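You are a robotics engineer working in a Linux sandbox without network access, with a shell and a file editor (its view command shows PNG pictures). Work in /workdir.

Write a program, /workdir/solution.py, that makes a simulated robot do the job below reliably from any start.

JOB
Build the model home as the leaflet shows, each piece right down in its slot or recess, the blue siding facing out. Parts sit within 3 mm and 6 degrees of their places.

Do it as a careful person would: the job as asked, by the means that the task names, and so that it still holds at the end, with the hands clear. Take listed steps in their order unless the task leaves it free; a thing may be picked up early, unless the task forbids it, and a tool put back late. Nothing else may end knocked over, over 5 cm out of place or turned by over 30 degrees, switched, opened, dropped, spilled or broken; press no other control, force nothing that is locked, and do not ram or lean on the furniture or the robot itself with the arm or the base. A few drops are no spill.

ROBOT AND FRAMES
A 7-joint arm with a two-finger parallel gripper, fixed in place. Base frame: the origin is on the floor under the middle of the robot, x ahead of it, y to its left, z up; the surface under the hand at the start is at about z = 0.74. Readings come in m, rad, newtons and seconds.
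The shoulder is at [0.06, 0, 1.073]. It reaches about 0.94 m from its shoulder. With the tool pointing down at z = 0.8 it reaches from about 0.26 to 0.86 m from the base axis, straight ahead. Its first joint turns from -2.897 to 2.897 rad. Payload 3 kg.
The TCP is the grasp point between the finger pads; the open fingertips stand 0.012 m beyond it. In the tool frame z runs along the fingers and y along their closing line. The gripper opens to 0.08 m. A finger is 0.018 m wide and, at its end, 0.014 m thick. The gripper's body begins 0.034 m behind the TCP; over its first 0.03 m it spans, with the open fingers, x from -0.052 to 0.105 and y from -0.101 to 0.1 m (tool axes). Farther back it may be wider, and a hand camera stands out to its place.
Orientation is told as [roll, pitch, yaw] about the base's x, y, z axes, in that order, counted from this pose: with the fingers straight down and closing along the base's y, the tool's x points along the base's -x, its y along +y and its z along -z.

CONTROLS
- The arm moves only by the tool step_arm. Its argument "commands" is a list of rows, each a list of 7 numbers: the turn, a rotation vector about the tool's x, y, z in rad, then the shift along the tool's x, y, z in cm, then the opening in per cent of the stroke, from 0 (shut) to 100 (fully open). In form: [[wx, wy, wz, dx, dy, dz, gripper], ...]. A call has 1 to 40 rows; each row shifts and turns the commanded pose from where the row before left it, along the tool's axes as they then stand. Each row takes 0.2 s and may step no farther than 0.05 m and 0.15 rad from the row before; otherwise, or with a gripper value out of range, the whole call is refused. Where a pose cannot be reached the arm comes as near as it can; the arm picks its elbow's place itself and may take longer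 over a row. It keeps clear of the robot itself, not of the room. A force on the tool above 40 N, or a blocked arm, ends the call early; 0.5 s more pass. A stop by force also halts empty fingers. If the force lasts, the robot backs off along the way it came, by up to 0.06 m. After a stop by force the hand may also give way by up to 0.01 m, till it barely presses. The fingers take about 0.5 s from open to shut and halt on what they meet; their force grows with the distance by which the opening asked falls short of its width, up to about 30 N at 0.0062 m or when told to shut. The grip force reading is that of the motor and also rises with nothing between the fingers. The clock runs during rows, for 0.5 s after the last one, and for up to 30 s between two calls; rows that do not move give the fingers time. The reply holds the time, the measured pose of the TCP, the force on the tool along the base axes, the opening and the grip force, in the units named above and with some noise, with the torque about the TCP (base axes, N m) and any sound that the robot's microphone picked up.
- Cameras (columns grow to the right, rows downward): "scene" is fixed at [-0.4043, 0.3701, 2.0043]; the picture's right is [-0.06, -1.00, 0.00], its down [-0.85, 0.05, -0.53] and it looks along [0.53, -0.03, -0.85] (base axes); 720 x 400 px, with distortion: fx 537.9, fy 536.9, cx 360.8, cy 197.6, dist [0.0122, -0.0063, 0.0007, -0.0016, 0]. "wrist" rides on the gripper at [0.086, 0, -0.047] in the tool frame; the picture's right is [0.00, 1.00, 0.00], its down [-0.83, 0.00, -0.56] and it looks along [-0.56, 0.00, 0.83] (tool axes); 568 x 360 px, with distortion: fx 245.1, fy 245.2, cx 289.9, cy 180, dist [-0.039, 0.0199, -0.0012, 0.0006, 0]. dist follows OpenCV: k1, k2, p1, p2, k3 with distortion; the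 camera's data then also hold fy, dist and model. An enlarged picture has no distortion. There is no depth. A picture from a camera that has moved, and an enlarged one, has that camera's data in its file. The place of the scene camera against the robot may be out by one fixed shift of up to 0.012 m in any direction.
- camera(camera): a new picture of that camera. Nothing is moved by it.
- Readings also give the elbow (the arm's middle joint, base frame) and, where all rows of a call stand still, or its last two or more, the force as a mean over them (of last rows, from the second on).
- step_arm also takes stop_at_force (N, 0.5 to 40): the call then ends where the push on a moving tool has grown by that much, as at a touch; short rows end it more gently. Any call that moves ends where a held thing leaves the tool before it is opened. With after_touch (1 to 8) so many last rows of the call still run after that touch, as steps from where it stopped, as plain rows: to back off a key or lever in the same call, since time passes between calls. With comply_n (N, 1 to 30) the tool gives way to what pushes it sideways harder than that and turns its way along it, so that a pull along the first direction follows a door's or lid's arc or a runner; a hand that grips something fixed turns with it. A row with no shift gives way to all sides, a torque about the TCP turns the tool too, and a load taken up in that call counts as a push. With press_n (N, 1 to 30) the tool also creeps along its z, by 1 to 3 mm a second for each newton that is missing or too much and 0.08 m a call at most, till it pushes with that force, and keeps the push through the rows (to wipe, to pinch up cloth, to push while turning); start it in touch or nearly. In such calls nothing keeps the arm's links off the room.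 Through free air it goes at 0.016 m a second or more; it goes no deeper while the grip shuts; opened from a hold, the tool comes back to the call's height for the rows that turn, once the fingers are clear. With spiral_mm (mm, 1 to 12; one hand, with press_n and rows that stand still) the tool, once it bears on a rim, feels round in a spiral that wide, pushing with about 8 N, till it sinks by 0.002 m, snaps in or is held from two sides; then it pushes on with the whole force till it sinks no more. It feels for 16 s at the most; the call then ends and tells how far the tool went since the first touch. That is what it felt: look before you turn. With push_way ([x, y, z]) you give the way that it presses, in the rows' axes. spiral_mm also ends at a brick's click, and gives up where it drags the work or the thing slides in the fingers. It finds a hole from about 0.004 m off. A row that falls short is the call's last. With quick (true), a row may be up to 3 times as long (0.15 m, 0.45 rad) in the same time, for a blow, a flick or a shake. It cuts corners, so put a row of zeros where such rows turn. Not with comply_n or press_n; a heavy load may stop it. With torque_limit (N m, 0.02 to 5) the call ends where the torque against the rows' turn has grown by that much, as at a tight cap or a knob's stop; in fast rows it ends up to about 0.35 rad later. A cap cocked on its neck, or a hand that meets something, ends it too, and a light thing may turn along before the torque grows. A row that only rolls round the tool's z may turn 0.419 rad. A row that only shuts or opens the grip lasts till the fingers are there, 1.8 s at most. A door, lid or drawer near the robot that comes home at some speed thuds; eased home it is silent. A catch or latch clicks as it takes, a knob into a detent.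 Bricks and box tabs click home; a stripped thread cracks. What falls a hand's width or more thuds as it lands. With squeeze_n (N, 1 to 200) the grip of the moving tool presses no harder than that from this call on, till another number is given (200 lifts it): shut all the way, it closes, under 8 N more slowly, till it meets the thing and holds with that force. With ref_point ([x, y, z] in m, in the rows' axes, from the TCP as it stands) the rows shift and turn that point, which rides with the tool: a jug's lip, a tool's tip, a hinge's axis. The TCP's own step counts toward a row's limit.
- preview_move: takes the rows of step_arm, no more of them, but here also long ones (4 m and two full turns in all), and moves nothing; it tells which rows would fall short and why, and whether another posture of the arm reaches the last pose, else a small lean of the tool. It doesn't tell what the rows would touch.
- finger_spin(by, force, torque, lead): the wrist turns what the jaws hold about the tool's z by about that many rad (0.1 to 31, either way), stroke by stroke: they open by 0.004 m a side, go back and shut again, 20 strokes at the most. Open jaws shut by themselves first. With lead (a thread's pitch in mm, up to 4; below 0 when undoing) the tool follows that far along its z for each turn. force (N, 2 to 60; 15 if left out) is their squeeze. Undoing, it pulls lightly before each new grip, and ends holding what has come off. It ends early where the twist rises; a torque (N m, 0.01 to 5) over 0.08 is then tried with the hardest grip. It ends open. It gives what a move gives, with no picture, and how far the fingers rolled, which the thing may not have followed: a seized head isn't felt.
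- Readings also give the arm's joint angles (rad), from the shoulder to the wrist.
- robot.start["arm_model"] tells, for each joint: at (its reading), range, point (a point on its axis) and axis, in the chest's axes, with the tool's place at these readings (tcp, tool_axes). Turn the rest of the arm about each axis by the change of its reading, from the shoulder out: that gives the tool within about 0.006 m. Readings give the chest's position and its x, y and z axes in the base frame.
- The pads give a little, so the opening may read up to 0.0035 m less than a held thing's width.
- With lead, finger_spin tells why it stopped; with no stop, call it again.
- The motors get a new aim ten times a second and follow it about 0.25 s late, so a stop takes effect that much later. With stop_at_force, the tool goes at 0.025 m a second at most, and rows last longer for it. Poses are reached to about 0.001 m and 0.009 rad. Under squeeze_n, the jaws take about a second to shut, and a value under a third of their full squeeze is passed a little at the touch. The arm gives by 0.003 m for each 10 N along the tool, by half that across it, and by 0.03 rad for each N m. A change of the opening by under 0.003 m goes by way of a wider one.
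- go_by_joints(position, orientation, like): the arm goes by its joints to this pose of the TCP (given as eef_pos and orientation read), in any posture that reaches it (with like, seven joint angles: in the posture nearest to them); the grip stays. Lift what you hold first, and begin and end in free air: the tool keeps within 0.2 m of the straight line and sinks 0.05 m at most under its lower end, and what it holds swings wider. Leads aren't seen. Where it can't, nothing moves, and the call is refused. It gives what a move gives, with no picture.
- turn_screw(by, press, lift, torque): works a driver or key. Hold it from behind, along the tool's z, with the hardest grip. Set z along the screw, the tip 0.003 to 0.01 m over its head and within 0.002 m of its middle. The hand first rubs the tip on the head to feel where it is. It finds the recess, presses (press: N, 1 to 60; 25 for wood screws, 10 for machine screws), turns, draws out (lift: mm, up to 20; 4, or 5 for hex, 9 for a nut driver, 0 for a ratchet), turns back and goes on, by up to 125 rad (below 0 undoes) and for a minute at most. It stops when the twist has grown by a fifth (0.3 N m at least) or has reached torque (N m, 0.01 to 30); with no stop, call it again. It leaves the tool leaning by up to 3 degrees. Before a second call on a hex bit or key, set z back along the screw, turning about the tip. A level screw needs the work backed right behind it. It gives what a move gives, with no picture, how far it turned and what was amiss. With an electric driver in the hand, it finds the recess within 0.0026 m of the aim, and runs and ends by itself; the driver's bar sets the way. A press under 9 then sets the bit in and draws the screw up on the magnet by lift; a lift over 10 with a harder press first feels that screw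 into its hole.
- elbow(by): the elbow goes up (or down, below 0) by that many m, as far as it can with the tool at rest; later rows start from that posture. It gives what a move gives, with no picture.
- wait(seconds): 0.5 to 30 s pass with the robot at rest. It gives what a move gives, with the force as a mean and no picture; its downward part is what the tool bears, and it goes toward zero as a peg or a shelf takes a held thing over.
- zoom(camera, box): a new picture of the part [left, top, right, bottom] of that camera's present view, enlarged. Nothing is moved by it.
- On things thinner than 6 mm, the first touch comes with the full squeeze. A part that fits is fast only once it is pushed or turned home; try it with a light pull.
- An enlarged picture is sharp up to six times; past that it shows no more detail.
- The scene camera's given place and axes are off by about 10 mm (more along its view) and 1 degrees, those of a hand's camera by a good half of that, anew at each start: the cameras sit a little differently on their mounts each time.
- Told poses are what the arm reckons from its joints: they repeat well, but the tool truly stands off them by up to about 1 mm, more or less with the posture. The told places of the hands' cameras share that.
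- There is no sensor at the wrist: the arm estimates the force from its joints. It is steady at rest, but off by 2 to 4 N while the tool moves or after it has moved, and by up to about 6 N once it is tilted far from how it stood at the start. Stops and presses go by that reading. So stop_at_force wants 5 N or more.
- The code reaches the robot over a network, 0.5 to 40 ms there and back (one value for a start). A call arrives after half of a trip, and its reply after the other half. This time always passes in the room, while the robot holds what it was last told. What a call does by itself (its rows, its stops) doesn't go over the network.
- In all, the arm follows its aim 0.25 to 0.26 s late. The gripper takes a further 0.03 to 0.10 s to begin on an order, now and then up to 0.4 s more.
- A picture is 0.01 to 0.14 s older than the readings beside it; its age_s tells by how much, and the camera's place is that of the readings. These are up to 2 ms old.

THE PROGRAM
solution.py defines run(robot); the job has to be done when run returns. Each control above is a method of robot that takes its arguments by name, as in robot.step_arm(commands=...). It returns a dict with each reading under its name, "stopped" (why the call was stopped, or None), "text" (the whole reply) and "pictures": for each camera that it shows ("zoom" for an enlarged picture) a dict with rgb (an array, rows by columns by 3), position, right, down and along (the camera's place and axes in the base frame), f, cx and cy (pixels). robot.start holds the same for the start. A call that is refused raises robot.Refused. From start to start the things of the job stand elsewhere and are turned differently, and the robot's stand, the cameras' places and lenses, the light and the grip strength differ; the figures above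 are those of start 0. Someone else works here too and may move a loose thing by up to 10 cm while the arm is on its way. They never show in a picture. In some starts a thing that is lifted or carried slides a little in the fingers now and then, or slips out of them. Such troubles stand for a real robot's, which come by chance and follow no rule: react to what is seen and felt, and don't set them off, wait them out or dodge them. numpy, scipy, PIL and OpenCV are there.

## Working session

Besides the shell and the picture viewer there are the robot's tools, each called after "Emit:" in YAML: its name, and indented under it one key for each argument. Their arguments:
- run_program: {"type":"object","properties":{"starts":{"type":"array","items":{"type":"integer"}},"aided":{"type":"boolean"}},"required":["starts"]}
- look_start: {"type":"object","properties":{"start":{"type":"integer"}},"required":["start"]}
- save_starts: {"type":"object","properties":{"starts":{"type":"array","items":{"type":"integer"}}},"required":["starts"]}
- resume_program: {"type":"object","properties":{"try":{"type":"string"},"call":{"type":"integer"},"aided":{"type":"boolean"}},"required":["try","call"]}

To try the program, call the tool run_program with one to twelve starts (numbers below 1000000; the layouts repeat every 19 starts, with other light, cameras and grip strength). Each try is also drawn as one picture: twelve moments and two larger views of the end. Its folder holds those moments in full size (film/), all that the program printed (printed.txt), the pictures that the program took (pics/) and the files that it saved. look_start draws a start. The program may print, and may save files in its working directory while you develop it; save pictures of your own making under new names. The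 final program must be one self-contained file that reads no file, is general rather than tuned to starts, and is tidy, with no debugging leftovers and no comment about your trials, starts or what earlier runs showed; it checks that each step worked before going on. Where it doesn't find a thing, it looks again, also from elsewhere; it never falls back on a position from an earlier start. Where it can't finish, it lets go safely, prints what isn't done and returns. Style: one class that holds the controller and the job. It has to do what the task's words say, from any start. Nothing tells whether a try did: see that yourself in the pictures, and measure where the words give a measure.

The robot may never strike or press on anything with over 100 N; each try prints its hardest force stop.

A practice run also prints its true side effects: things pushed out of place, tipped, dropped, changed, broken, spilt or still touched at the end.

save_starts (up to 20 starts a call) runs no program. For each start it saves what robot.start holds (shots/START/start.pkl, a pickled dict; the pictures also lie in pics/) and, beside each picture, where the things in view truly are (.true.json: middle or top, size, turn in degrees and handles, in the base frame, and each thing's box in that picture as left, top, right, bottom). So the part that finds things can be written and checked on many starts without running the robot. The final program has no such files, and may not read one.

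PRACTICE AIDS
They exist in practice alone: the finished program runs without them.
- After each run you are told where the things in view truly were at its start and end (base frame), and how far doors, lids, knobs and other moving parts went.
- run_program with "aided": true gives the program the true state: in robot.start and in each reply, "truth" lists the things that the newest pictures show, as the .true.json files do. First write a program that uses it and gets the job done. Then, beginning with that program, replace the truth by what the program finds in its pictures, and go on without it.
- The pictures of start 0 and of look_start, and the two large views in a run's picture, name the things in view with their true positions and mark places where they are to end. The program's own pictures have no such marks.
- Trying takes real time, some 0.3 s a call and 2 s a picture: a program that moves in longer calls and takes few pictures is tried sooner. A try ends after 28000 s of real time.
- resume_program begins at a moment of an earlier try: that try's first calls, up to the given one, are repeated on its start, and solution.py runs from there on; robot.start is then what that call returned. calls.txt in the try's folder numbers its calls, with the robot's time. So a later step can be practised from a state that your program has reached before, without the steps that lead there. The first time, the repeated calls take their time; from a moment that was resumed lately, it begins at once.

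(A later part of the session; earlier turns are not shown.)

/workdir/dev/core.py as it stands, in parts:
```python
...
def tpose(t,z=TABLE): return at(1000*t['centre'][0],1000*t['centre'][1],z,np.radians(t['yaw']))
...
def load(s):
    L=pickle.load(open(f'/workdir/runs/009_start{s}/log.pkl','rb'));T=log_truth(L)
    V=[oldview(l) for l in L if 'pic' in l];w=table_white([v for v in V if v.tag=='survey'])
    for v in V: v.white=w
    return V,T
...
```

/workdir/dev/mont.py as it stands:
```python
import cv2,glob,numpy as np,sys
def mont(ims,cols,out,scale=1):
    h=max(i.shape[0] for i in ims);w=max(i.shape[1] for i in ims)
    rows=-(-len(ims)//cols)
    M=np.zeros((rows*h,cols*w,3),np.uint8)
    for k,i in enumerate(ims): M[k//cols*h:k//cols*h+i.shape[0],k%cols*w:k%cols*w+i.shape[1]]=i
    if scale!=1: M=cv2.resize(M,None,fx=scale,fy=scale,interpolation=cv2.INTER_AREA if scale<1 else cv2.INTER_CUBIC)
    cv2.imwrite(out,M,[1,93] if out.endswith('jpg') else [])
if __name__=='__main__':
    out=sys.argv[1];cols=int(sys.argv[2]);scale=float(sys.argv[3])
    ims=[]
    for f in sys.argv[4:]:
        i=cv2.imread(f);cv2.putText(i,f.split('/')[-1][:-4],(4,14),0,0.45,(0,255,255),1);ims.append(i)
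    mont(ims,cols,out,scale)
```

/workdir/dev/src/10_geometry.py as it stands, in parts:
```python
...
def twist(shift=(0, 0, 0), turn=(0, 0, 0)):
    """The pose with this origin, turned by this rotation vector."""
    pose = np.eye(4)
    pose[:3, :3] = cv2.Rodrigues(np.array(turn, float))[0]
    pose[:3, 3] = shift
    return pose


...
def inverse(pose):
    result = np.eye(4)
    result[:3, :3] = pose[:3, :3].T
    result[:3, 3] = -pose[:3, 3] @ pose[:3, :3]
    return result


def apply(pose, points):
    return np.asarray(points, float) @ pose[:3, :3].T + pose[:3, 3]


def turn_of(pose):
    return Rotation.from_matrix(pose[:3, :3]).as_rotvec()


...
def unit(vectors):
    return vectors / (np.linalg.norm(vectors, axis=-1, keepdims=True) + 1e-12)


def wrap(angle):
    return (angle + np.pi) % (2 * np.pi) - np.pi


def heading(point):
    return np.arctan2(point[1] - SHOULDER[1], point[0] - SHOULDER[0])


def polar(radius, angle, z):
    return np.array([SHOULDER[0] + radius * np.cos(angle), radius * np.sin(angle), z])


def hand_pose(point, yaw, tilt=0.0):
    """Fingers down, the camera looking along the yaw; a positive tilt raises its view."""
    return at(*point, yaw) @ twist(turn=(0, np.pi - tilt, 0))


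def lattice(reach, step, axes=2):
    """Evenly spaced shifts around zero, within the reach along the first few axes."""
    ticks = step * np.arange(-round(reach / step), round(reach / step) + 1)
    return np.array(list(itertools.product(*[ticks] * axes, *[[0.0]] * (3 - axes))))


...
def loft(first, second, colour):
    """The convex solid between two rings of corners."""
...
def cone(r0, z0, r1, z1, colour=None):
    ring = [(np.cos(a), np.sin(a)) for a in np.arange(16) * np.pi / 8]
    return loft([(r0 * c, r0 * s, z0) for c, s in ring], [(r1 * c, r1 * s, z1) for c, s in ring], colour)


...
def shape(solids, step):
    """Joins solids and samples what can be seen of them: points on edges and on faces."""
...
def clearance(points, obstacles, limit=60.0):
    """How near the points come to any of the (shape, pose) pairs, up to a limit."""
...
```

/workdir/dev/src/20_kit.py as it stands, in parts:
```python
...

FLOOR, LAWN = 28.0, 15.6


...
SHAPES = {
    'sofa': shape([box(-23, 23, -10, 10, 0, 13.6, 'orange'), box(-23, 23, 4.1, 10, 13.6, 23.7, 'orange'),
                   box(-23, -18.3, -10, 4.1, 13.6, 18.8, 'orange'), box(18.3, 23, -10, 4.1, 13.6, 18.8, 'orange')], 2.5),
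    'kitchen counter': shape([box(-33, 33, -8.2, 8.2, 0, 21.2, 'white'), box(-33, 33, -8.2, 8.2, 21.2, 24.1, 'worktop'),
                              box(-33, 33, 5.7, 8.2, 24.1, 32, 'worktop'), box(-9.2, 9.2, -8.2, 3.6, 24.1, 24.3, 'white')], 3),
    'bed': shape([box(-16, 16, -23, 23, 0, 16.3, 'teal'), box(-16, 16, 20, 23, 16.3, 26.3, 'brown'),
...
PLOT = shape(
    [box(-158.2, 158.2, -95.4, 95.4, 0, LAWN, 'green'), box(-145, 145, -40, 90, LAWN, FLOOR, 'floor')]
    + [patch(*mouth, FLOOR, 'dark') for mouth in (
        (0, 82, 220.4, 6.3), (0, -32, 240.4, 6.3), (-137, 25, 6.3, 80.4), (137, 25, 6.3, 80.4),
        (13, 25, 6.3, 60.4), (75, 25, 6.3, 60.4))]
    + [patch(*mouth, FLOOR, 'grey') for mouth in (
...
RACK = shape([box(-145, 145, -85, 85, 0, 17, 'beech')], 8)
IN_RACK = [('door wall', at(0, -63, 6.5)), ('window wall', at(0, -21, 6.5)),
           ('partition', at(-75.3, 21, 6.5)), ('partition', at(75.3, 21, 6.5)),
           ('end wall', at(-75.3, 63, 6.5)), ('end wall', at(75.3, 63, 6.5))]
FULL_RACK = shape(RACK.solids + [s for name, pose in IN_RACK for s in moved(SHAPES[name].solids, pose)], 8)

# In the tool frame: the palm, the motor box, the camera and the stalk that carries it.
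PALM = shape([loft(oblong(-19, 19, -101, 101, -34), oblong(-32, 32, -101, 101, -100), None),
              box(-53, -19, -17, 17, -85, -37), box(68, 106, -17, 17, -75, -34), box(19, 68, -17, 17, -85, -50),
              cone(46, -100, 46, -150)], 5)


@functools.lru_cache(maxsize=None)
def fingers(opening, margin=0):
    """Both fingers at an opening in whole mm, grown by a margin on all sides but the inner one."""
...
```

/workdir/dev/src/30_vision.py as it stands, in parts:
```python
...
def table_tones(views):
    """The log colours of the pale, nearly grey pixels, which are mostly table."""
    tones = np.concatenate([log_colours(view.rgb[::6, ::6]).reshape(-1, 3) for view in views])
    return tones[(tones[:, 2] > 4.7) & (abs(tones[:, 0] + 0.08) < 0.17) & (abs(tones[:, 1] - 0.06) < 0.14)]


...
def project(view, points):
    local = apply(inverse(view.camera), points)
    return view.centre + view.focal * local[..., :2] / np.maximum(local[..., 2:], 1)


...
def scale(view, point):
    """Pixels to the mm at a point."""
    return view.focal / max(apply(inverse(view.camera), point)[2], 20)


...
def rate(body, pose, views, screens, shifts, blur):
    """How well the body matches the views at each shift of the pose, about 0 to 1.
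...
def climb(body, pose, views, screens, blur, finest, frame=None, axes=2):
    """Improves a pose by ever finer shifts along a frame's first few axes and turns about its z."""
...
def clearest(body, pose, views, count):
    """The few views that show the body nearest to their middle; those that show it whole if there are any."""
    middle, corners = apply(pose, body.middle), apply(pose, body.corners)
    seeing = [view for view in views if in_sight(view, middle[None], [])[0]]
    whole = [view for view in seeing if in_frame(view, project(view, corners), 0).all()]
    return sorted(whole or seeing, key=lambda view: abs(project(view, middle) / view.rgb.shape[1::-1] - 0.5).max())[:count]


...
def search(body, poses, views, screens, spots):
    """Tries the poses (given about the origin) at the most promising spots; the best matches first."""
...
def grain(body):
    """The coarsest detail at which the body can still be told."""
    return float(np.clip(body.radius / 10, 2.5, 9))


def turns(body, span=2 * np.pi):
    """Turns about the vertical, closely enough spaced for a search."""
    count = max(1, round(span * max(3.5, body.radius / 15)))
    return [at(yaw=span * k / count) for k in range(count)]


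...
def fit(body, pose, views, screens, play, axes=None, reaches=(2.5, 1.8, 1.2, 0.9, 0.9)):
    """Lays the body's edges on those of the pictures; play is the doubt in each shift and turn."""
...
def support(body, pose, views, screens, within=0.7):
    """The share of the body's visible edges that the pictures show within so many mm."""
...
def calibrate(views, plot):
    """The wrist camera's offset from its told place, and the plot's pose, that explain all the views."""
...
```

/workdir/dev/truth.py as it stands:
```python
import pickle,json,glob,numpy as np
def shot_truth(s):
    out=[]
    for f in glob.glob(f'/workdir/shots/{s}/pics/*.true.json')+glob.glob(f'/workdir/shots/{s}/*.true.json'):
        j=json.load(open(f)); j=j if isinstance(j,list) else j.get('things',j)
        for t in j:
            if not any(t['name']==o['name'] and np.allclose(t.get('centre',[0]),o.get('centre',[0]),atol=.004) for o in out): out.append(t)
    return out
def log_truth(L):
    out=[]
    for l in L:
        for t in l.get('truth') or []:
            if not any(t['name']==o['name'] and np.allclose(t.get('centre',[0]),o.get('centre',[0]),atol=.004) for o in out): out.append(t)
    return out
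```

View /workdir/dev/a.jpg

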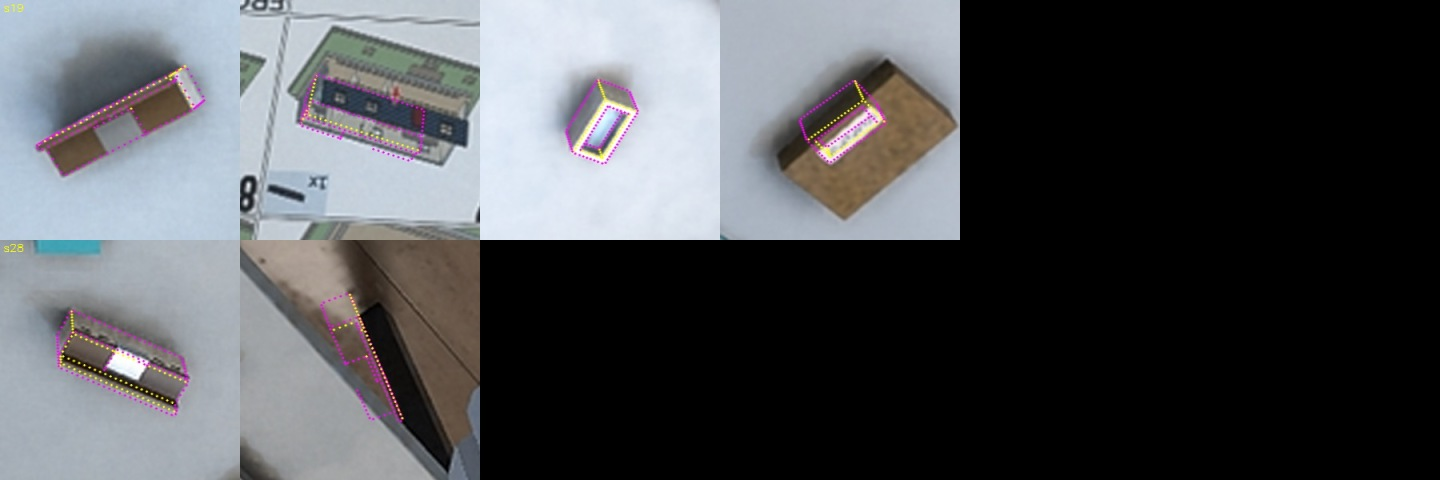

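```bash
cd /workdir/dev/src; python3 - <<'E'
p='20_kit.py';s=open(p).read()
s=s.replace("# In the tool frame: the palm",'''# The leaflet's order: each piece with its place on the plot, and the way to keep it off its neighbours.
BUILD = [
    ('sofa', at(-22, 61, FLOOR - 4.5), (0, 0)), ('kitchen counter', at(-90, 66, FLOOR - 4.5), (0, 0)),
    ('bed', at(106, 51, FLOOR - 4.5), (0, 0)), ('bathtub', at(44, 53, FLOOR - 4.5), (0, 0)),
    ('partition', at(13, 25, FLOOR - 10, QUARTER), (0, 0)), ('partition', at(75, 25, FLOOR - 10, QUARTER), (0, 0)),
    ('window wall', at(0, 82, FLOOR - 10, np.pi), (0, 4)),
    ('end wall', at(-137, 25, FLOOR - 10, -QUARTER), (0, -4)), ('end wall', at(137, 25, FLOOR - 10, QUARTER), (0, -4)),
    ('door wall', at(0, -32, FLOOR - 10), (0, -4)),
    ('roof', at(75, 25, FLOOR + 50), (0, 0)),
    ('porch', at(-45, -56.5, LAWN - 6), (0, 0)), ('steps', at(-45, -82, LAWN - 6), (0, 0)),
    ('tree', at(-125, -72, LAWN - 6), (0, 0)), ('tree', at(75, -72, LAWN - 6), (0, 0))]

# How many like turns about the vertical a piece has, and how deep it goes into its place.
LIKE_TURNS = {'bathtub': 2, 'porch': 2, 'roof': 2, 'partition': 2, 'tree': 12}
DEPTHS = {'sofa': 4.5, 'kitchen counter': 4.5, 'bed': 4.5, 'bathtub': 4.5, 'partition': 10, 'window wall': 10,
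          'end wall': 10, 'door wall': 10, 'roof': 6, 'porch': 6, 'steps': 6, 'tree': 6}

# Ways to hold a piece: the hand's yaw on it, the width there, the fingertips' height, shifts along the pads.
WALL_HOLDS = [(0, 6, 46, (0, -12, 12, -16, 16))]
HOLDS = {
    'sofa': [(0, 20, 7, (0,)), (QUARTER, 46, 7, (0,))], 'kitchen counter': [(0, 16.4, 10, (0,))],
    'bed': [(QUARTER, 32, 7, (0,)), (0, 46, 7, (0,))], 'bathtub': [(QUARTER, 20, 7, (0,)), (0, 38, 7, (0,))],
    'partition': WALL_HOLDS, 'window wall': WALL_HOLDS, 'end wall': WALL_HOLDS, 'door wall': WALL_HOLDS,
    'roof': [(0, 12, 35, (0, -15, 15))], 'porch': [(QUARTER, 64, tip, (0,)) for tip in (12, 20)],
    'steps': [(QUARTER, 28, 7.5, (0,))],
    'tree': [(QUARTER + turn, 21.4, tip, (0,)) for turn in (0, -0.4, 0.4) for tip in (15, 19)]}

TABLE_TOP = (shape([box(-2000, 2000, -2000, 2000, -200, 0)], 2000), at(z=TABLE))
LEAFLET_WIDTH, LEAFLET_HEIGHT, LEAFLET_LEAN = 420, 265, 0.57

# In the tool frame: the palm''')
s=s.replace("FLOOR, LAWN = 28.0, 15.6","FLOOR, LAWN = 28.0, 15.6\nQUARTER = np.pi / 2")
open(p,'w').write(s)
p='30_vision.py';s=open(p).read()
s+='''def triangulate(first, second):
    """Points in space for the features that two views share."""
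    sift = cv2.SIFT_create(contrastThreshold=0.02)
    rays, marks = [], []
    for view in (first, second):
        keys, descriptors = sift.detectAndCompute(cv2.cvtColor(view.rgb, cv2.COLOR_RGB2GRAY), None)
        if len(keys) < 10:
            return np.zeros((0, 3))
        pixels = (np.array([key.pt for key in keys]) - view.centre) / view.focal
        rays.append(unit(np.c_[pixels, np.ones(len(keys))] @ view.camera[:3, :3].T))
        marks.append(descriptors)
    pairs = np.array([(best.queryIdx, best.trainIdx) for best, other in cv2.BFMatcher().knnMatch(*marks, k=2)
                      if best.distance < 0.8 * other.distance], int).reshape(-1, 2)
    a, b = rays[0][pairs[:, 0]], rays[1][pairs[:, 1]]
    base, across = second.camera[:3, 3] - first.camera[:3, 3], np.cross(a, b)
    distance = (np.cross(base, b) * across).sum(1) / ((across ** 2).sum(1) + 1e-12)
    meet = (abs(unit(across) @ base) < 3) & (distance > 150)
    return first.camera[:3, 3] + a[meet] * distance[meet, None]


def leaning_board(points, facing):
    """The leaflet's stand as an obstacle, from points on its sheet; None if there are too few."""
    points = points[(points[:, 2] > TABLE + 20) & (points[:, 2] < TABLE + LEAFLET_HEIGHT)]
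    best = None
    for yaw in facing - QUARTER + np.arange(-0.9, 0.9, 0.01):
        x, y, z = apply(inverse(at(z=TABLE, yaw=yaw)), points).T
        foot = y - LEAFLET_LEAN * z
        near = abs(foot[:, None] - foot) < 4
        if len(near) and (best is None or near.sum(1).max() > len(best[1])):
            on_sheet = near[near.sum(1).argmax()]
            best = yaw, x[on_sheet], foot[on_sheet].mean()
    if best is None or len(best[1]) < 25:
        return None
    yaw, across, foot = best
    left, right = np.percentile(across, (2, 98))
    spare = max(LEAFLET_WIDTH - (right - left), 15)
    back = LEAFLET_LEAN * LEAFLET_HEIGHT
    outline = ((0, 0), (back, LEAFLET_HEIGHT), (back + 30, LEAFLET_HEIGHT), (back + 60, 0))
    ends = [[(x, y, z) for y, z in outline] for x in (left - spare, right + spare)]
    return shape([loft(*ends, None)], 100), at(z=TABLE, yaw=yaw) @ at(0, foot)


'''
open(p,'w').write(s)
E
cat > 40_arm.py <<'E'
# ---------------------------------------------------------------- the arm's kinematics

def arm_from(start):
    """The arm as its joints' axes, points and ranges at one set of readings."""
    model = start['arm_model']
    chest = twist(1000 * np.array(start['chest position']))
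    tool = twist(1000 * np.array(model['tcp']))
    tool[:3, :3] = Rotation.from_matrix(np.array(model['tool_axes']).T).as_matrix()
    return Record(at=np.array(model['at']), range=np.array(model['range']), axes=unit(np.array(model['axis'])),
                  points=apply(chest, 1000 * np.array(model['point'])), tool=chest @ tool)


def forward(arm, joints):
    """The tool's pose, and a point on each joint's axis with that axis."""
    pose, points, axes = np.eye(4), [], []
    for point, axis, angle in zip(arm.points, arm.axes, joints - arm.at):
        points.append(apply(pose, point))
        axes.append(pose[:3, :3] @ axis)
        turn = twist(turn=axis * angle)
        turn[:3, 3] = point - turn[:3, :3] @ point
        pose = pose @ turn
    return pose @ arm.tool, np.array(points), np.array(axes)


def posture(arm, tool, near=None):
    """Joint angles for a tool pose, elbow up and well within the ranges; None if there are none."""
    if near is None:
        angle = heading(tool[:3, 3])
        low = arm.range[6].mean() - np.pi
        roll = (angle - np.arctan2(-tool[0, 1], tool[1, 1]) - low) % (2 * np.pi) + low
        near = [angle, 0.3, 0, 1.9, 0, 1.0, roll]
    joints = np.array(near, float)
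    joints[2] = 0
    for _ in range(25):
        pose, points, axes = forward(arm, joints)
        miss = np.r_[(tool - pose)[:3, 3] / 400, turn_of(tool @ inverse(pose))]
        if abs(miss).max() < 2e-4:
            margin = np.minimum(joints - arm.range[:, 0], arm.range[:, 1] - joints)
            return joints if margin.min() > 0.06 and joints[3] > 0.62 else None
        slopes = np.c_[np.cross(axes, pose[:3, 3] - points) / 400, axes]
        slopes[2] = 0
        step = slopes @ np.linalg.solve(slopes.T @ slopes + 1e-4 * np.eye(6), miss)
        joints += step / max(1, 2 * abs(step).max())
    return None


def link_points(arm, joints):
    """Points along the middle of the forearm and wrist."""
    tool, points, _ = forward(arm, joints)
    ends = [points[3], points[4], apply(tool, (0, 0, -210)), apply(tool, (0, 0, -170))]
    return np.concatenate([a + (b - a) * np.linspace(0, 1, 6)[:, None] for a, b in zip(ends, ends[1:])])


E
cat > 50_builder.py <<'E'
# ---------------------------------------------------------------- the controller and the job

LINK_RADIUS = 62.0
ON_TABLE = (4, 4, 0.6, 0.004, 0.004, 0.1)


class Setback(Exception):
    """A step did not work out; the piece has to be found and tried anew."""


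class Builder:
    """Moves the arm, keeps track of where everything is and builds the home."""

    def __init__(self, robot):
        self.robot = robot
        self.arm = arm_from(robot.start)
        self.read(robot.start)
        self.aim, self.opening = self.tool, 80.0
        self.wrist = robot.start['pictures']['wrist']
        self.told_mount = inverse(self.tool) @ self.told_pose(self.wrist)
        self.mount, self.bias = np.eye(4), np.zeros(3)
        self.white = np.float32([-0.06, 0.06, 5.28])
        self.plot = self.rack = self.leaflet = None
        self.held = self.grip = None
        self.pieces = [Record(name=name, body=SHAPES[name], home=home, aside=np.array([*aside, 0.0]),
                              pose=None, guesses=[], placed=False) for name, home, aside in BUILD]

    # ------------------------------------------------------------ moving

    def read(self, reply):
        self.tool = twist(1000 * np.array(reply['eef_pos']))
        self.tool[:3, :3] = Rotation.from_euler('xyz', reply['orientation']).as_matrix() * (-1, 1, -1)
        self.joints = np.array(reply['joint angles'])
        self.width = 1000 * reply['width']
        self.force = np.array(reply['force'])
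        self.stopped = reply['stopped']

    def rows(self, commands, **options):
        """Runs rows of a turn and a shift in mm, with the present opening."""
        commands = [[*map(float, row[:3]), *(float(mm) / 10 for mm in row[3:]), self.opening / 0.8] for row in commands]
        self.read(self.robot.step_arm(commands=commands, **options))

    def glide(self, goal, pace=25.0, **options):
        """Moves the tool straight to a pose, so many mm a row. True if nothing stopped it."""
        way, turn = (goal - self.aim)[:3, 3], turn_of(inverse(self.aim) @ goal)
        count = int(np.clip(np.ceil(max(np.linalg.norm(way) / pace, np.linalg.norm(turn) / 0.1)), 1, 39))
        commands = [[*turn / count, *way / count @ (self.aim @ twist(turn=turn * k / count))[:3, :3]] for k in range(count)]
        self.rows(commands + [[0] * 6], **options)
        self.aim = self.tool if self.stopped else goal
        return not self.stopped

    def reach(self, goal, pace=25.0, **options):
        """Glides through free air and takes out any miss."""
        for _ in range(3):
            if not self.glide(goal, pace, **options):
                return False
            if np.linalg.norm((goal - self.tool)[:3, 3]) < 1.0 and np.linalg.norm(turn_of(inverse(goal) @ self.tool)) < 0.012:
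                return True
            self.aim = self.tool
        return np.linalg.norm((goal - self.tool)[:3, 3]) < 3.0

    def set_fingers(self, opening):
        self.opening = float(np.clip(opening, 0, 80))
        self.rows([[0] * 6] * 2)

    def hop(self, joints):
        """Goes to a posture by the joints, or else straight to its tool pose."""
        goal = forward(self.arm, joints)[0]
        angles = Rotation.from_matrix(goal[:3, :3] * (-1, 1, -1)).as_euler('xyz')
        try:
            self.read(self.robot.go_by_joints(position=(goal[:3, 3] / 1000).tolist(), orientation=angles.tolist(),
                                              like=joints.tolist()))
            self.aim = self.tool if self.stopped else goal
            return not self.stopped
        except self.robot.Refused:
            return self.reach(goal)

    def obstacles(self, without=None):
        """Everything known to stand on the table, as (shape, pose) pairs."""
        things = [(PLOT, self.plot), (RACK, self.rack), self.leaflet or (None, None)]
        things += [(piece.body, self.plot @ piece.home if piece.placed else piece.pose)
                   for piece in self.pieces if piece is not without and piece is not self.held]
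        return [thing for thing in things if thing[1] is not None]

    def room(self, joints, obstacles):
        """How much room the hand, what it holds and the forearm have in a posture."""
        tool = forward(self.arm, joints)[0]
        points = [PALM.hull[::3], fingers(round(max(self.opening, self.width))).hull[::6]]
        if self.held:
            points.append(apply(self.grip, self.held.body.hull[::2]))
        return min(clearance(apply(tool, np.concatenate(points)), obstacles),
                   clearance(link_points(self.arm, joints), obstacles, 60 + LINK_RADIUS) - LINK_RADIUS)

    def travel(self, goal):
        """Brings the tool to a pose: up as far as need be, across by the joints, and down."""
        obstacles = self.obstacles() + [TABLE_TOP]
        final = posture(self.arm, goal)
        if final is None:
            raise Setback('a pose is out of reach')
        lowest, routes = min(self.aim[2, 3], goal[2, 3]), []
        for level in lowest + np.array([0, 15, 30, 50, 70, 95, 120, 150, 190, 240, 300, 380]):
            start, end = (at(z=max(level - pose[2, 3], 0)) @ pose for pose in (self.aim, goal))
            first, last = posture(self.arm, start, self.joints), posture(self.arm, end, final)
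            if last is not None:
                first = self.joints if first is None else first
                count = int(abs(last - first).max() / 0.05) + 2
                room = min(self.room(joints, obstacles) for joints in np.linspace(first, last, count))
                routes.append((room, start, first, last))
                if room > 22:
                    break
        room, start, first, last = max(routes, key=lambda route: route[0])
        if room < 6:
            raise Setback('there is no free way for the arm')
        hops = int(np.ceil((abs(last - first) / (0.6, 0.5, 1, 0.7, 1, 1, 2.2)).max() + 1e-6))
        arrived = start[2, 3] - self.aim[2, 3] < 1 or self.glide(start)
        for joints in np.linspace(first, last, hops + 1)[1:]:
            arrived = arrived and self.hop(joints)
        if not (arrived and (np.allclose(self.aim[:3, 3], goal[:3, 3], atol=0.5) or self.reach(goal))):
            raise Setback(f'the arm was stopped on its way ({self.stopped})')

    # ------------------------------------------------------------ looking

    @staticmethod
    def told_pose(picture):
        pose = twist(1000 * np.array(picture['position']))
        pose[:3, :3] = Rotation.from_matrix(np.array([picture[k] for k in ('right', 'down', 'along')]).T).as_matrix()
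        return pose

    def place_camera(self, view):
        """Gives a view its camera's and tool's pose as they are best known."""
        view.told = at(*-self.bias) @ view.reported
        view.camera, view.tool = view.told @ self.mount, view.told @ inverse(self.told_mount)
        view.screens = [(fingers(round(view.width), 3), view.tool), (PALM_ALONE, view.tool)]
        view.white = self.white
        return view

    def photograph(self, box):
        picture = self.robot.zoom(camera='wrist', box=[float(side) for side in box])['pictures']['zoom']
        rgb = np.ascontiguousarray(picture['rgb'][..., :3])
        return self.place_camera(Record(
            rgb=rgb, image=np.log(np.float32(rgb) + 25), focal=picture['f'], maps={}, width=self.width,
            centre=np.array([picture['cx'], picture['cy']]), reported=self.told_pose(picture), reading=self.tool))

    def look(self, points, margin=10.0):
        """A picture enlarged on some points, with so many mm around them."""
        lens = Record(camera=self.tool @ self.told_mount @ self.mount, focal=self.wrist['f'],
                      centre=np.array([self.wrist['cx'], self.wrist['cy']]))
        size = np.array(self.wrist['rgb'].shape[1::-1], float)
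        pixels, spare = project(lens, points), margin * scale(lens, points.mean(0))
        low, high = np.clip(pixels.min(0) - spare, 0, size), np.clip(pixels.max(0) + spare, 0, size)
        half = size / 2 * np.clip(((high - low) / size).max(), 0.2, 1)
        middle = np.clip((low + high) / 2, half, size - half)
        return self.photograph([*(middle - half), *(middle + half)])

    def vantage(self, point, distance, yaw, tilt=0.0, slant=0.42):
        """The tool pose that puts the camera so far from a point, which it sees this far off the fingers' line."""
        pose = hand_pose((0, 0, 0), yaw, tilt)
        eye = (self.told_mount @ self.mount)[:3, 3]
        return at(*(point - apply(pose, eye + distance * np.array([-np.sin(slant), 0, np.cos(slant)])))) @ pose

    def go_and_face(self, point, distance, yaws, tilts=(0.0, 0.2, -0.2, 0.4, 0.6), slant=0.42):
        """Goes to the first free vantage on a point among some yaws; returns that yaw, or None."""
        obstacles = self.obstacles() + [TABLE_TOP]
        for farther, yaw, tilt in itertools.product((0, 70, 150), yaws, tilts):
            goal = self.vantage(point, distance + farther, yaw, tilt, slant)
            joints = posture(self.arm, goal)
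            if joints is not None and self.room(joints, obstacles) > 30:
                self.travel(goal)
                return yaw
        return None

    def survey(self, offset=0.0):
        """Pictures of all the table within reach, from high up."""
        self.set_fingers(80)
        angles = np.radians([-40, -10, 20, 50, 80]) + offset
        if heading(self.tool[:3, 3]) > angles.mean():
            angles = angles[::-1]
        views = []
        self.reach(at(z=max(0, TABLE + 400 - self.aim[2, 3])) @ self.aim)
        for angle in angles:
            self.travel(hand_pose(polar(430, angle, TABLE + 460), angle, 0.2))
            views += [self.photograph((142, top, 426, top + 180)) for top in (0, 140)]
        return views

    def free_spots(self, body, middle, reach, obstacles):
        """Spots on the table around a point, within the arm's sight and beside the obstacles."""
        spots = np.array([*middle[:2], TABLE]) + lattice(reach, 1.5 * grain(body))
        radius = np.linalg.norm((spots - SHOULDER)[:, :2], axis=1)
        spots = spots[(radius > 200) & (radius < 980)]
        for other, pose in obstacles:
            local = apply(inverse(pose), spots)[:, :2]
            spots = spots[~((local > other.low[:2] - 5) & (local < other.high[:2] + 5)).all(1)]
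        return spots

    def search_table(self, body, views, like_turns=1, without=None):
        spots = self.free_spots(body, polar(350, 0.3, TABLE), 900, self.obstacles(without))
        return search(body, turns(body, 2 * np.pi / like_turns), views, [], spots)

    def find_plot(self, views):
        """Finds the plot, and on it learns how the camera really sits on the hand."""
        for _, guess in self.search_table(PLOT, views)[:2]:
            middle, close = apply(guess, (0, 0, FLOOR)), []
            angle = heading(middle)
            for turn, tilt, slant, aside in ((-1.5, 0, 0.45, 0), (0, -0.15, 0.7, -70), (0, 0.5, 0.4, 0),
                                             (0, -0.15, 0.7, 70), (1.5, 0, 0.45, 0)):
                point = middle + aside * np.array([-np.sin(angle), np.cos(angle), 0])
                if self.go_and_face(point, 290, [angle + turn, angle + 0.7 * turn], [tilt], slant) is not None:
                    close.append(self.look(middle + lattice(110, 110), 0))
            self.learn_told_mount(views + close)
            mount, plot, used = calibrate([self.place_camera(v) for v in close + clearest(PLOT, guess, views, 2)], guess)
            if used >= 4:
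                self.mount, self.plot = mount, plot
                return
        raise Setback('the plot was not found')

    def learn_told_mount(self, views):
        """Relates the camera's told poses, which are the finer ones, to the tool's readings."""
        slopes = np.concatenate([np.c_[view.reading[:3, :3], np.eye(3)] for view in views])
        offsets = np.concatenate([(view.reported - view.reading)[:3, 3] for view in views])
        shift, self.bias = np.linalg.lstsq(slopes, offsets, rcond=None)[0].reshape(2, 3)
        turn = Rotation.from_matrix([(inverse(view.reading) @ view.reported)[:3, :3] for view in views]).mean()
        self.told_mount = twist(shift, turn.as_rotvec())

    def find_leaflet(self):
        """Measures the leaflet's stand, the one tall thing near the plot, from pairs of pictures."""
        angle = heading(self.plot[:3, 3])
        for tilt, radius in ((0.45, 480), (0.3, 580)):
            pair = []
            for side in (-45, 45):
                self.travel(hand_pose(polar(radius, angle + side / radius, TABLE + 430), angle, tilt))
                pair.append(self.photograph((85, 20, 483, 272)))
            self.leaflet = leaning_board(triangulate(*pair), angle)
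            if self.leaflet:
                return

    def find_pieces(self, views):
        """Gives the rack and every piece its likeliest places in the survey."""
        self.rack = self.search_table(FULL_RACK, views)[0][1]
        waiting = list(self.pieces)
        for name, pose in IN_RACK:
            piece = next(piece for piece in waiting if piece.name == name)
            piece.pose = self.rack @ pose
            waiting = [other for other in waiting if other is not piece]
        for name in ('roof', 'bed', 'tree', 'porch', 'sofa', 'steps', 'bathtub', 'kitchen counter'):
            for piece in (piece for piece in waiting if piece.name == name):
                self.guess(piece, views)

    def guess(self, piece, views):
        matches = self.search_table(piece.body, views, LIKE_TURNS.get(piece.name, 1), piece)
        piece.guesses = []
        for _, pose in matches:
            if all(np.linalg.norm((pose - other)[:3, 3]) > 25 for other in piece.guesses):
                piece.guesses.append(pose)
        piece.pose = piece.guesses.pop(0) if piece.guesses else None

    def examine(self, piece):
        """Looks at a piece from two sides and corrects its pose. False if it isn't there."""
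        body, views = piece.body, []
        middle = apply(piece.pose, body.middle)
        yaws = np.arctan2(piece.pose[1, 0], piece.pose[0, 0]) + QUARTER * np.arange(4)
        yaws = sorted(yaws, key=lambda yaw: abs(wrap(yaw - heading(middle))))
        for _ in range(2):
            yaw = self.go_and_face(middle, 190 + 0.6 * body.radius, yaws)
            if yaw is not None:
                views.append(self.look(apply(piece.pose, body.corners), 16))
                yaws = [other for other in yaws if abs(np.sin(other - yaw)) > 0.5] + [yaw + 0.5, yaw - 0.5]
        screens, matches = self.obstacles(piece), []
        for flip in (0, np.pi) if piece.name not in LIKE_TURNS else (0,):
            pose = climb(body, piece.pose @ at(yaw=flip), views, screens, 3, 0.7)[1]
            pose = fit(body, pose, views, screens, ON_TABLE, reaches=(1.5, 1.2, 0.9, 0.9))
            score = rate(body, pose, views, screens, np.zeros((1, 3)), 0.7)[0]
            matches.append((score, min(support(body, pose, [view], screens, 0.9) for view in views), pose))
        score, share, pose = max(matches, key=lambda match: match[0] + match[1])
        self.note('examine', piece, pose, views, [(round(m[0], 2), round(m[1], 2)) for m in matches])
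        if score < 0.45 or share < 0.6:
            return False
        piece.pose = pose
        return True

    def note(self, *what):
        pass

    def locate(self, piece):
        """Makes sure of where a piece is: at its place, near it, at its other likely places, or anywhere."""
        body = piece.body
        if piece.pose is not None:
            if self.examine(piece):
                return
            middle = apply(piece.pose, body.middle)
            if self.go_and_face(middle, 380, [heading(middle)]) is not None:
                view = self.look(middle + lattice(110 + body.radius, 110 + body.radius), 0)
                spots = self.free_spots(body, middle, 130, self.obstacles(piece))
                matches = search(body, turns(body, 2 * np.pi / LIKE_TURNS.get(piece.name, 1)), [view], [], spots)
                piece.guesses = [pose for score, pose in matches[:1] if score > 0.55] + piece.guesses
        for offset in (None, 0.26):
            if offset:
                self.guess(piece, self.survey(offset))
                piece.guesses.insert(0, piece.pose)
            for piece.pose in piece.guesses[:4]:
                if piece.pose is not None and self.examine(piece):
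                    return
        piece.pose, piece.guesses = None, []
        raise Setback('it was not found')

    def sight_plot(self, view):
        """Corrects the plot's pose from a view of it."""
        screens = self.obstacles()[1:] + ([(self.held.body, view.tool @ self.grip)] if self.held else [])
        pose = climb(PLOT, self.plot, [view], screens, 1.5, 0.75)[1]
        pose = fit(PLOT, pose, [view], screens, (3, 3, 1, 0.002, 0.002, 0.01), reaches=(1.5, 1.2, 0.9, 0.9))
        share = support(PLOT, pose, [view], screens)
        self.note('plot', None, pose, [view], round(share, 2))
        if share > 0.55:
            self.plot = pose
        return share > 0.55

    def sight_held(self):
        """Corrects how the held piece sits between the fingers."""
        body = self.held.body
        corners = apply(self.grip, body.hull)
        view = self.look(apply(self.tool, corners[corners[:, 0] < 85]), 6)
        screens = self.obstacles()
        pose = fit(body, view.tool @ self.grip, [view], screens, (1.5, 0.7, 1.5, 0.006, 0.03, 0.008), view.tool,
                   reaches=(1.5, 1.2, 0.9, 0.7, 0.7))
        share = support(body, pose, [view], screens)
        self.note('held', self.held, pose, [view], round(share, 2))
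        self.grip = inverse(view.tool) @ pose

    # ------------------------------------------------------------ picking and placing

    def plan_hold(self, piece):
        """The best way to hold a piece so that the hand is free and within reach both here and at its place."""
        obstacles, home = self.obstacles(piece), self.plot @ piece.home
        count, plans = LIKE_TURNS.get(piece.name, 1), []

        def ease(tool, opening):
            palm = apply(tool, PALM.hull)
            around = min(clearance(palm, obstacles, 20), (palm[:, 2].min() - TABLE) / 1.5)
            tips = clearance(apply(tool, fingers(round(opening)).hull[::2]), [o for o in obstacles if o[0] is not PLOT], 6)
            return min(around, 3 * tips, 18)

        for (yaw, width, tip, shifts), side, tilt in itertools.product(
                HOLDS[piece.name], (0, np.pi), (0, 0.17, -0.17, 0.35, -0.35, 0.5, -0.5, 0.65, -0.65)):
            for shift in shifts:
                height = tip + 12 * np.cos(tilt) + 9 * abs(np.sin(tilt))
                hold = at(yaw=yaw) @ hand_pose((shift, 0, height), side, tilt)
                if clearance(apply(hold, PALM.hull), [(piece.body, np.eye(4))], 4) < 4:
                    continue
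                there = ease(home @ hold, width + 7)
                for turn in range(count) if there > 3 else ():
                    like = at(yaw=2 * np.pi * turn / count)
                    here = ease(piece.pose @ like @ hold, min(width + 12, 80))
                    if here > 3:
                        merit = min(here, there) + 0.2 * (here + there) - 9 * abs(tilt) - 0.08 * abs(shift) - 0.03 * width
                        plans.append(Record(merit=merit, hold=hold, like=like, width=width))
        best = None
        for plan in sorted(plans, key=lambda plan: -plan.merit):
            if best and plan.merit < best.merit:
                break
            ends = [posture(self.arm, at(z=rise) @ pose @ plan.hold) for pose in (piece.pose @ plan.like, home) for rise in (-4, 80)]
            if all(joints is not None for joints in ends):
                plan.merit -= 0.5 * abs(ends[0][6] - ends[2][6]) + 10 * max(0, 0.9 - min(joints[3] for joints in ends))
                free = min(clearance(link_points(self.arm, joints), obstacles, 80) for joints in ends) > LINK_RADIUS + 5
                if free and (best is None or plan.merit > best.merit):
                    best = plan
        if best is None:
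            raise Setback('there is no way to take hold of it')
        return best

    def pick(self, piece):
        """Takes a piece up, and checks that it is between the fingers."""
        body, plan = piece.body, self.plan_hold(piece)
        piece.pose = piece.pose @ plan.like
        rise = apply(piece.pose, body.corners)[:, 2].max() - apply(piece.pose @ plan.hold, fingers(0).corners)[:, 2].min()
        self.travel(at(z=rise + 25) @ piece.pose @ plan.hold)
        self.set_fingers(plan.width + 12)
        view, screens = self.look(apply(piece.pose, body.corners)), self.obstacles(piece)
        pose = fit(body, piece.pose, [view], screens, (1, 1, 0.6, 0.003, 0.003, 0.02), reaches=(1.8, 1.5, 1.2, 0.9, 0.9))
        share = support(body, pose, [view], screens, 0.9)
        self.note('pick', piece, pose, [view], (round(share, 2), round(plan.merit, 1)))
        if share < 0.5:
            raise Setback('it has moved')
        piece.pose = pose
        grasp = pose @ plan.hold
        if not (self.reach(at(z=rise + 8) @ grasp) and self.glide(grasp, 4, stop_at_force=8)):
            self.glide(at(z=rise + 25) @ self.aim)
            raise Setback('the fingers met something')
        self.set_fingers(0)
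        self.note('grasp', piece, pose, [], round(self.width, 1))
        if not -3.5 < self.width - plan.width < 1.5:
            self.set_fingers(plan.width + 12)
            self.glide(at(z=rise + 25) @ self.aim)
            raise Setback('the fingers missed it')
        self.held, self.grip, self.held_width = piece, inverse(self.tool) @ pose, self.width
        self.grip[1, 3] = inverse(plan.hold)[1, 3]
        self.glide(at(z=18) @ self.aim, 4)
        self.check_grip()

    def check_grip(self):
        if self.width < self.held_width - 2.5:
            raise Setback('it slipped out of the fingers')

    def over_home(self, rise, aside=0.0):
        """The tool pose that has the held piece so high above its place."""
        piece = self.held
        return self.plot @ at(*(rise * UP + aside * piece.aside)) @ piece.home @ inverse(self.grip)

    def take_aim(self):
        """Looks at the held piece and at the plot below it."""
        self.check_grip()
        self.sight_held()
        if not self.sight_plot(self.look(apply(self.plot, PLOT.corners[:16]), 0)):
            raise Setback('the plot is not where it was')

    def place(self):
        """Sets the held piece right down in its place and lets go."""
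        piece = self.held
        depth = DEPTHS[piece.name]
        beside = [apply(other.home, other.body.corners) for other in self.pieces if other.placed]
        top = max([FLOOR] + [corners[:, 2].max() for corners in beside])
        self.travel(self.over_home(max(top - piece.home[2, 3], depth) + 24, 1))
        self.take_aim()
        self.reach(self.over_home(self.aim[2, 3] - self.over_home(0)[2, 3], 1))
        if not self.glide(self.over_home(depth + 9, 1), 5, stop_at_force=8):
            raise Setback('it met something above its place')
        self.take_aim()
        self.reach(self.over_home(depth + 3), 3)
        self.note('entry', piece, self.tool @ self.grip, [], '')
        self.glide(self.over_home(-4), 1.5, stop_at_force=12)
        self.note('down', piece, self.tool @ self.grip, [], (self.force, self.stopped))
        if self.tool[2, 3] - self.over_home(0)[2, 3] > 2:
            self.rows([[0] * 6] * 3, press_n=12, spiral_mm=4, push_way=(-UP @ self.tool[:3, :3]).tolist())
            self.aim = self.tool
            self.note('spiral', piece, self.tool @ self.grip, [], (self.force, self.stopped))
        self.take_aim()
        self.note('seat', piece, self.tool @ self.grip, [], '')
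        self.aim = self.aim if self.stopped else self.over_home(-4)
        self.glide(self.tool)
        piece.placed = True
        self.let_go()

    def let_go(self):
        piece, self.held = self.held, None
        piece.pose = self.tool @ self.grip
        rise = apply(piece.pose, piece.body.corners)[:, 2].max() - apply(self.tool, fingers(0).corners)[:, 2].min()
        self.set_fingers(self.held_width + 8)
        self.glide(at(z=rise + 25) @ self.aim, 8)

    # ------------------------------------------------------------ the job

    def build(self):
        views = self.survey()
        self.white = np.float32(np.median(table_tones(views), 0))
        self.find_plot([self.place_camera(view) for view in views])
        self.find_leaflet()
        self.find_pieces([self.place_camera(view) for view in views])
        for piece in self.pieces:
            for _ in range(3):
                try:
                    self.locate(piece)
                    self.pick(piece)
                    self.place()
                    break
                except Setback as setback:
                    print(f'{piece.name}: {setback}')
                    if self.held:
                        return
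            else:
                return


def run(robot):
    Builder(robot).build()
E
python3 - <<'E'
p='20_kit.py';s=open(p).read()
s=s.replace('''cone(46, -100, 46, -150)], 5)
''','''cone(46, -100, 46, -150)], 5)
PALM_ALONE = shape(PALM.solids[:2], 50)
''')
open(p,'w').write(s)
E
cd /workdir; export OMP_NUM_THREADS=1; cat > dev/t_plan.py <<'E'
import time
exec(open('/workdir/dev/core.py').read())
from truth import shot_truth
for s in [int(a) for a in sys.argv[1:]]:
    st=pickle.load(open(f'shots/{s}/start.pkl','rb'));B=Builder(Record(start=st));T=shot_truth(s)
    B.plot=tpose([t for t in T if t['name']=='model plot'][0]);B.rack=tpose([t for t in T if t['name']=='model door wall'][0])@at(0,63)
    for p in B.pieces:
        c=[t for t in T if t['name']=='model '+p.name]
        if c: p.pose=tpose(c[0],TABLE+(6.5 if 'wall' in p.name or 'part' in p.name else 0));T.remove(c[0])
    o='';t0=time.time()
    for p in B.pieces:
        if p.pose is not None:
            try: pl=B.plan_hold(p);o+='%s %.0f/%.0f '%(p.name[:3],pl.merit,np.degrees(np.arccos(-pl.hold[2,2])))
            except Setback: o+='%s NONE(r%.0f) '%(p.name[:3],np.linalg.norm((p.pose[:3,3]-SHOULDER)[:2]))
        p.placed=True
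    print(s,o,'%.0fs'%(time.time()-t0),flush=True)
E
timeout 550 python3 dev/t_plan.py 0 1 2 3 4 5 6 7 8 > /tmp/o1 & timeout 550 python3 dev/t_plan.py 9 10 11 12 13 14 15 16 17 18; wait; cat /tmp/o1
```

```text
9 sof 21/20 kit 22/0 bed 23/0 bat 24/0 par 25/0 par 25/0 win 23/0 end 24/0 end 25/0 doo 19/0 roo 24/0 por 7/20 ste NONE(r658) tre 20/29 tre 7/29  4s
10 sof 24/0 kit 24/0 bed 24/0 bat 24/0 par 25/0 par 25/0 win 23/0 end 24/0 end 25/0 doo 24/0 roo 25/0 por 11/29 ste NONE(r600) tre 18/37 tre NONE(r732)  4s
11 sof 20/20 kit 24/0 bed 23/0 bat 24/0 par 25/0 par 25/0 win 23/0 end 24/0 end 25/0 doo 19/0 roo 24/0 por 11/29 ste NONE(r690) tre 20/29 tre NONE(r743)  4s
12 sof 24/0 kit 23/0 bed 24/0 bat 25/0 par 25/0 par 25/0 win 23/0 end 24/0 end 25/0 doo 19/0 roo 24/0 por 5/20 ste NONE(r573) tre 20/29 tre 7/29  4s
13 sof 23/0 kit 24/0 bed 23/0 bat 24/0 par 24/0 par 24/0 win 23/0 end 24/0 end 24/0 doo 20/0 roo 23/0 por 13/29 ste NONE(r618) tre 20/29 tre 19/37  4s
14 sof 24/0 kit 24/0 bed 22/0 bat NONE(r402) par 25/0 par 25/0 win 24/0 end 25/0 end 24/0 doo 19/0 roo 5/37 por 17/37 ste NONE(r714) tre 10/0 tre 16/37  5s
15 sof 23/0 kit 25/0 bed 21/0 bat 24/0 par 25/0 par 25/0 win 23/0 end 24/0 end 25/0 doo 22/10 roo 21/20 por 11/29 ste NONE(r692) tre 7/20 tre 3/20  5s
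16 sof 23/0 kit 24/0 bed 24/0 bat 24/0 par 25/0 par 24/0 win 24/0 end 24/0 end 24/0 doo 23/0 roo 25/0 por NONE(r525) ste NONE(r351) tre 18/37 tre 19/37  4s
17 sof 22/10 kit 24/0 bed 24/0 bat 24/0 par 25/0 par 25/0 win 23/0 end 24/0 end 24/0 doo 24/0 roo 24/0 por 6/20 ste NONE(r539) tre 20/29 tre NONE(r434)  5s
18 sof 24/0 kit 23/0 bed 24/0 bat 23/0 par 25/0 par 25/0 win 23/0 end 24/0 end 25/0 doo 20/10 roo NONE(r878) por 12/29 ste NONE(r664) tre 20/29 tre 7/29  5s
0 sof 25/0 kit 24/0 bed 23/0 bat 16/0 par 25/0 par 25/0 win 24/0 end 24/0 end 24/0 doo 20/10 roo 25/0 por 17/37 ste NONE(r579) tre 20/29 tre 19/37  4s
1 sof 24/0 kit 24/0 bed 24/0 bat 23/0 par 25/0 par 23/10 win 23/0 end 24/0 end 22/10 doo 19/0 roo 22/10 por 17/37 ste NONE(r726) tre 16/20 tre NONE(r730)  5s
2 sof 24/0 kit 10/37 bed 23/0 bat 24/0 par 25/0 par 25/0 win 23/0 end 24/0 end 25/0 doo 19/0 roo 19/20 por 12/29 ste NONE(r556) tre 20/29 tre NONE(r735)  5s
3 sof 24/0 kit 19/20 bed 23/0 bat 24/0 par 25/0 win 23/0 end 24/0 end 25/0 doo 19/0 roo 25/0 por NONE(r673) ste NONE(r411) tre 20/29 tre 7/29  4s
4 sof 24/0 kit 24/0 bed 24/0 bat 16/20 par 25/0 par 25/0 win 24/0 end 24/0 end 24/0 doo 19/0 roo 25/0 por 15/37 ste NONE(r533) tre 20/29 tre 19/37  4s
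5 sof 23/0 kit 23/0 bed 24/0 bat 24/0 par 25/0 par 24/0 win 24/0 end 24/0 end 23/10 doo 23/0 roo 24/0 por 5/20 ste NONE(r526) tre 11/0 tre 18/37  6s
6 sof 24/0 kit 24/0 bed 23/0 bat 24/0 par 25/0 par 25/0 win 23/0 end 24/0 end 25/0 doo 19/0 roo 19/29 por 11/29 ste NONE(r637) tre 20/29 tre 13/29  4s
7 sof 24/0 kit 25/0 bed 23/0 bat 11/10 par 25/0 par 25/0 win 23/0 end 24/0 end 24/0 doo 23/0 roo 18/29 por NONE(r838) ste NONE(r588) tre 20/29 tre 7/29  5s
8 sof 22/10 kit 24/0 bed 22/0 bat 12/20 par 25/0 par 25/0 win 23/0 end 25/0 end 23/0 doo 20/20 roo 25/0 por 17/37 ste NONE(r629) tre 20/29 tre 19/37  4s
```

```bash
cd /workdir; export OMP_NUM_THREADS=1; python3 - <<'E'
p='dev/src/40_arm.py';s=open(p).read()
a=s.index('def posture(');b=s.index('def link_points(')
s=s[:a]+'''def settle(arm, tool, joints):
    """Joint angles for a tool pose, found from given ones with the third joint kept; None if there are none."""
    joints = np.array(joints, float)
    for _ in range(20):
        pose, points, axes = forward(arm, joints)
        miss = np.r_[(tool - pose)[:3, 3] / 400, turn_of(tool @ inverse(pose))]
        if abs(miss).max() < 2e-4:
            low = arm.range[6].mean() - np.pi
            joints[6] = (joints[6] - low) % (2 * np.pi) + low
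            margin = np.minimum(joints - arm.range[:, 0], arm.range[:, 1] - joints)
            return joints if margin.min() > 0.08 and joints[3] > 0.62 and abs(joints[4]) < 2 else None
        slopes = np.c_[np.cross(axes, pose[:3, 3] - points) / 400, axes]
        slopes[2] = 0
        step = slopes @ np.linalg.solve(slopes.T @ slopes + 1e-4 * np.eye(6), miss)
        joints += step / max(1, 2 * abs(step).max())
    return None


def posture(arm, tool):
    """A posture for a tool pose with the elbow up, or swung aside as little as will do; None if there is none."""
    if np.linalg.norm(apply(tool, (0, 0, -207)) - SHOULDER) > 810:
        return None
    angle = heading(tool[:3, 3])
    roll = angle - np.arctan2(-tool[0, 1], tool[1, 1])
    for swing in (0, 0.4, -0.4, 0.8, -0.8):
        joints = settle(arm, tool, [angle - 0.7 * swing, 0.3, swing, 1.9, 0, 1.0, roll])
        if joints is not None:
            return joints
    return None


'''+s[b:]
open(p,'w').write(s)
p='dev/src/50_builder.py';s=open(p).read()
s=s.replace("first, last = posture(self.arm, start, self.joints), posture(self.arm, end, final)","first, last = settle(self.arm, start, self.joints), settle(self.arm, end, final)")
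s=s.replace('''                height = tip + 12 * np.cos(tilt) + 9 * abs(np.sin(tilt))
                hold = at(yaw=yaw) @ hand_pose((shift, 0, height), side, tilt)
''','''                height = tip + 5 * np.cos(tilt) + 9 * abs(np.sin(tilt))
                hold = at(yaw=yaw) @ hand_pose((shift, 0, height), side, tilt) @ at(z=-7)
''').replace("0.65, -0.65))","0.65, -0.65, 0.78, -0.78))")
s=s.replace('''            ends = [posture(self.arm, at(z=rise) @ pose @ plan.hold) for pose in (piece.pose @ plan.like, home) for rise in (-4, 80)]
            if all(joints is not None for joints in ends):''','''            ends = self.shaft(piece.pose @ plan.like @ plan.hold) + self.shaft(home @ plan.hold)
            if len(ends) == 4:''')
s=s.replace('''    def plan_hold(''','''    def shaft(self, tool):
        """Postures at a tool pose and well above it; none if the arm can't move between the two."""
        high = posture(self.arm, at(z=70) @ tool)
        low = None if high is None else settle(self.arm, at(z=-4) @ tool, high)
        return [] if low is None or abs(low - high).max() > 1 else [low, high]

    def plan_hold(''')
open(p,'w').write(s)
p='dev/src/20_kit.py';s=open(p).read()
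s=s.replace("(QUARTER, 28, 7.5, (0,))","(QUARTER, 28, 7.5, (0, -2, -4))").replace("for tip in (15, 19)]","for tip in (16, 23)]").replace("(QUARTER, 64, tip, (0,))","(QUARTER, 64, tip, (0, -4))")
open(p,'w').write(s)
E
timeout 550 python3 dev/t_plan.py 0 1 2 3 4 5 6 7 8 > /tmp/o1 & timeout 550 python3 dev/t_plan.py 9 10 11 12 13 14 15 16 17 18 > /tmp/o2; wait; cat /tmp/o1 /tmp/o2 | sed -E 's/(sof|kit|bed|bat|par|win|end|doo) (19|2[0-9])\/[0-9]+ //g'
```

```text
0 bat 16/0 roo 25/0 por 18/29 ste 12/37 tre 21/20 tre 19/29  5s
1 roo 22/10 por 14/20 ste 11/20 tre 18/20 tre NONE(r730)  5s
2 kit 10/37 roo 20/20 por 17/29 ste 2/10 tre 21/20 tre NONE(r735)  5s
3 roo 25/0 por 5/20 ste 7/10 tre 21/20 tre 12/20  5s
4 bat 16/20 roo 25/0 por 18/29 ste 11/29 tre 21/20 tre 20/29  5s
5 roo 24/0 por 6/20 ste NONE(r526) tre 11/0 tre 19/29  5s
6 roo 20/20 por 13/20 ste 6/10 tre 21/20 tre 18/29  5s
7 roo 19/29 por 2/20 ste 5/10 tre 21/20 tre 19/29  5s
8 bat 12/20 roo 25/0 por 18/29 ste 12/20 tre 21/20 tre 20/29  5s
9 roo 24/0 por 12/20 ste 11/20 tre 21/20 tre 12/20  5s
10 roo 25/0 por 14/20 ste 10/20 tre 18/37 tre 1/20  5s
11 roo 24/0 por 13/20 ste 11/20 tre 21/20 tre 4/20  5s
12 roo 24/0 por 10/20 ste 8/20 tre 21/20 tre 12/20  5s
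13 roo 23/0 por 18/29 ste 12/20 tre 21/20 tre 20/29  5s
14 bat 4/20 roo 16/37 por 18/29 ste 9/20 tre 14/20 tre 19/29  5s
15 roo 21/20 por 17/29 ste NONE(r692) tre 12/20 tre 8/20  5s
16 roo 25/0 por NONE(r525) ste NONE(r351) tre 20/29 tre 20/29  5s
17 roo 24/0 por 6/10 ste 2/20 tre 21/20 tre 11/20  6s
18 roo 13/29 por 17/29 ste 9/29 tre 21/20 tre 12/20  5s
```

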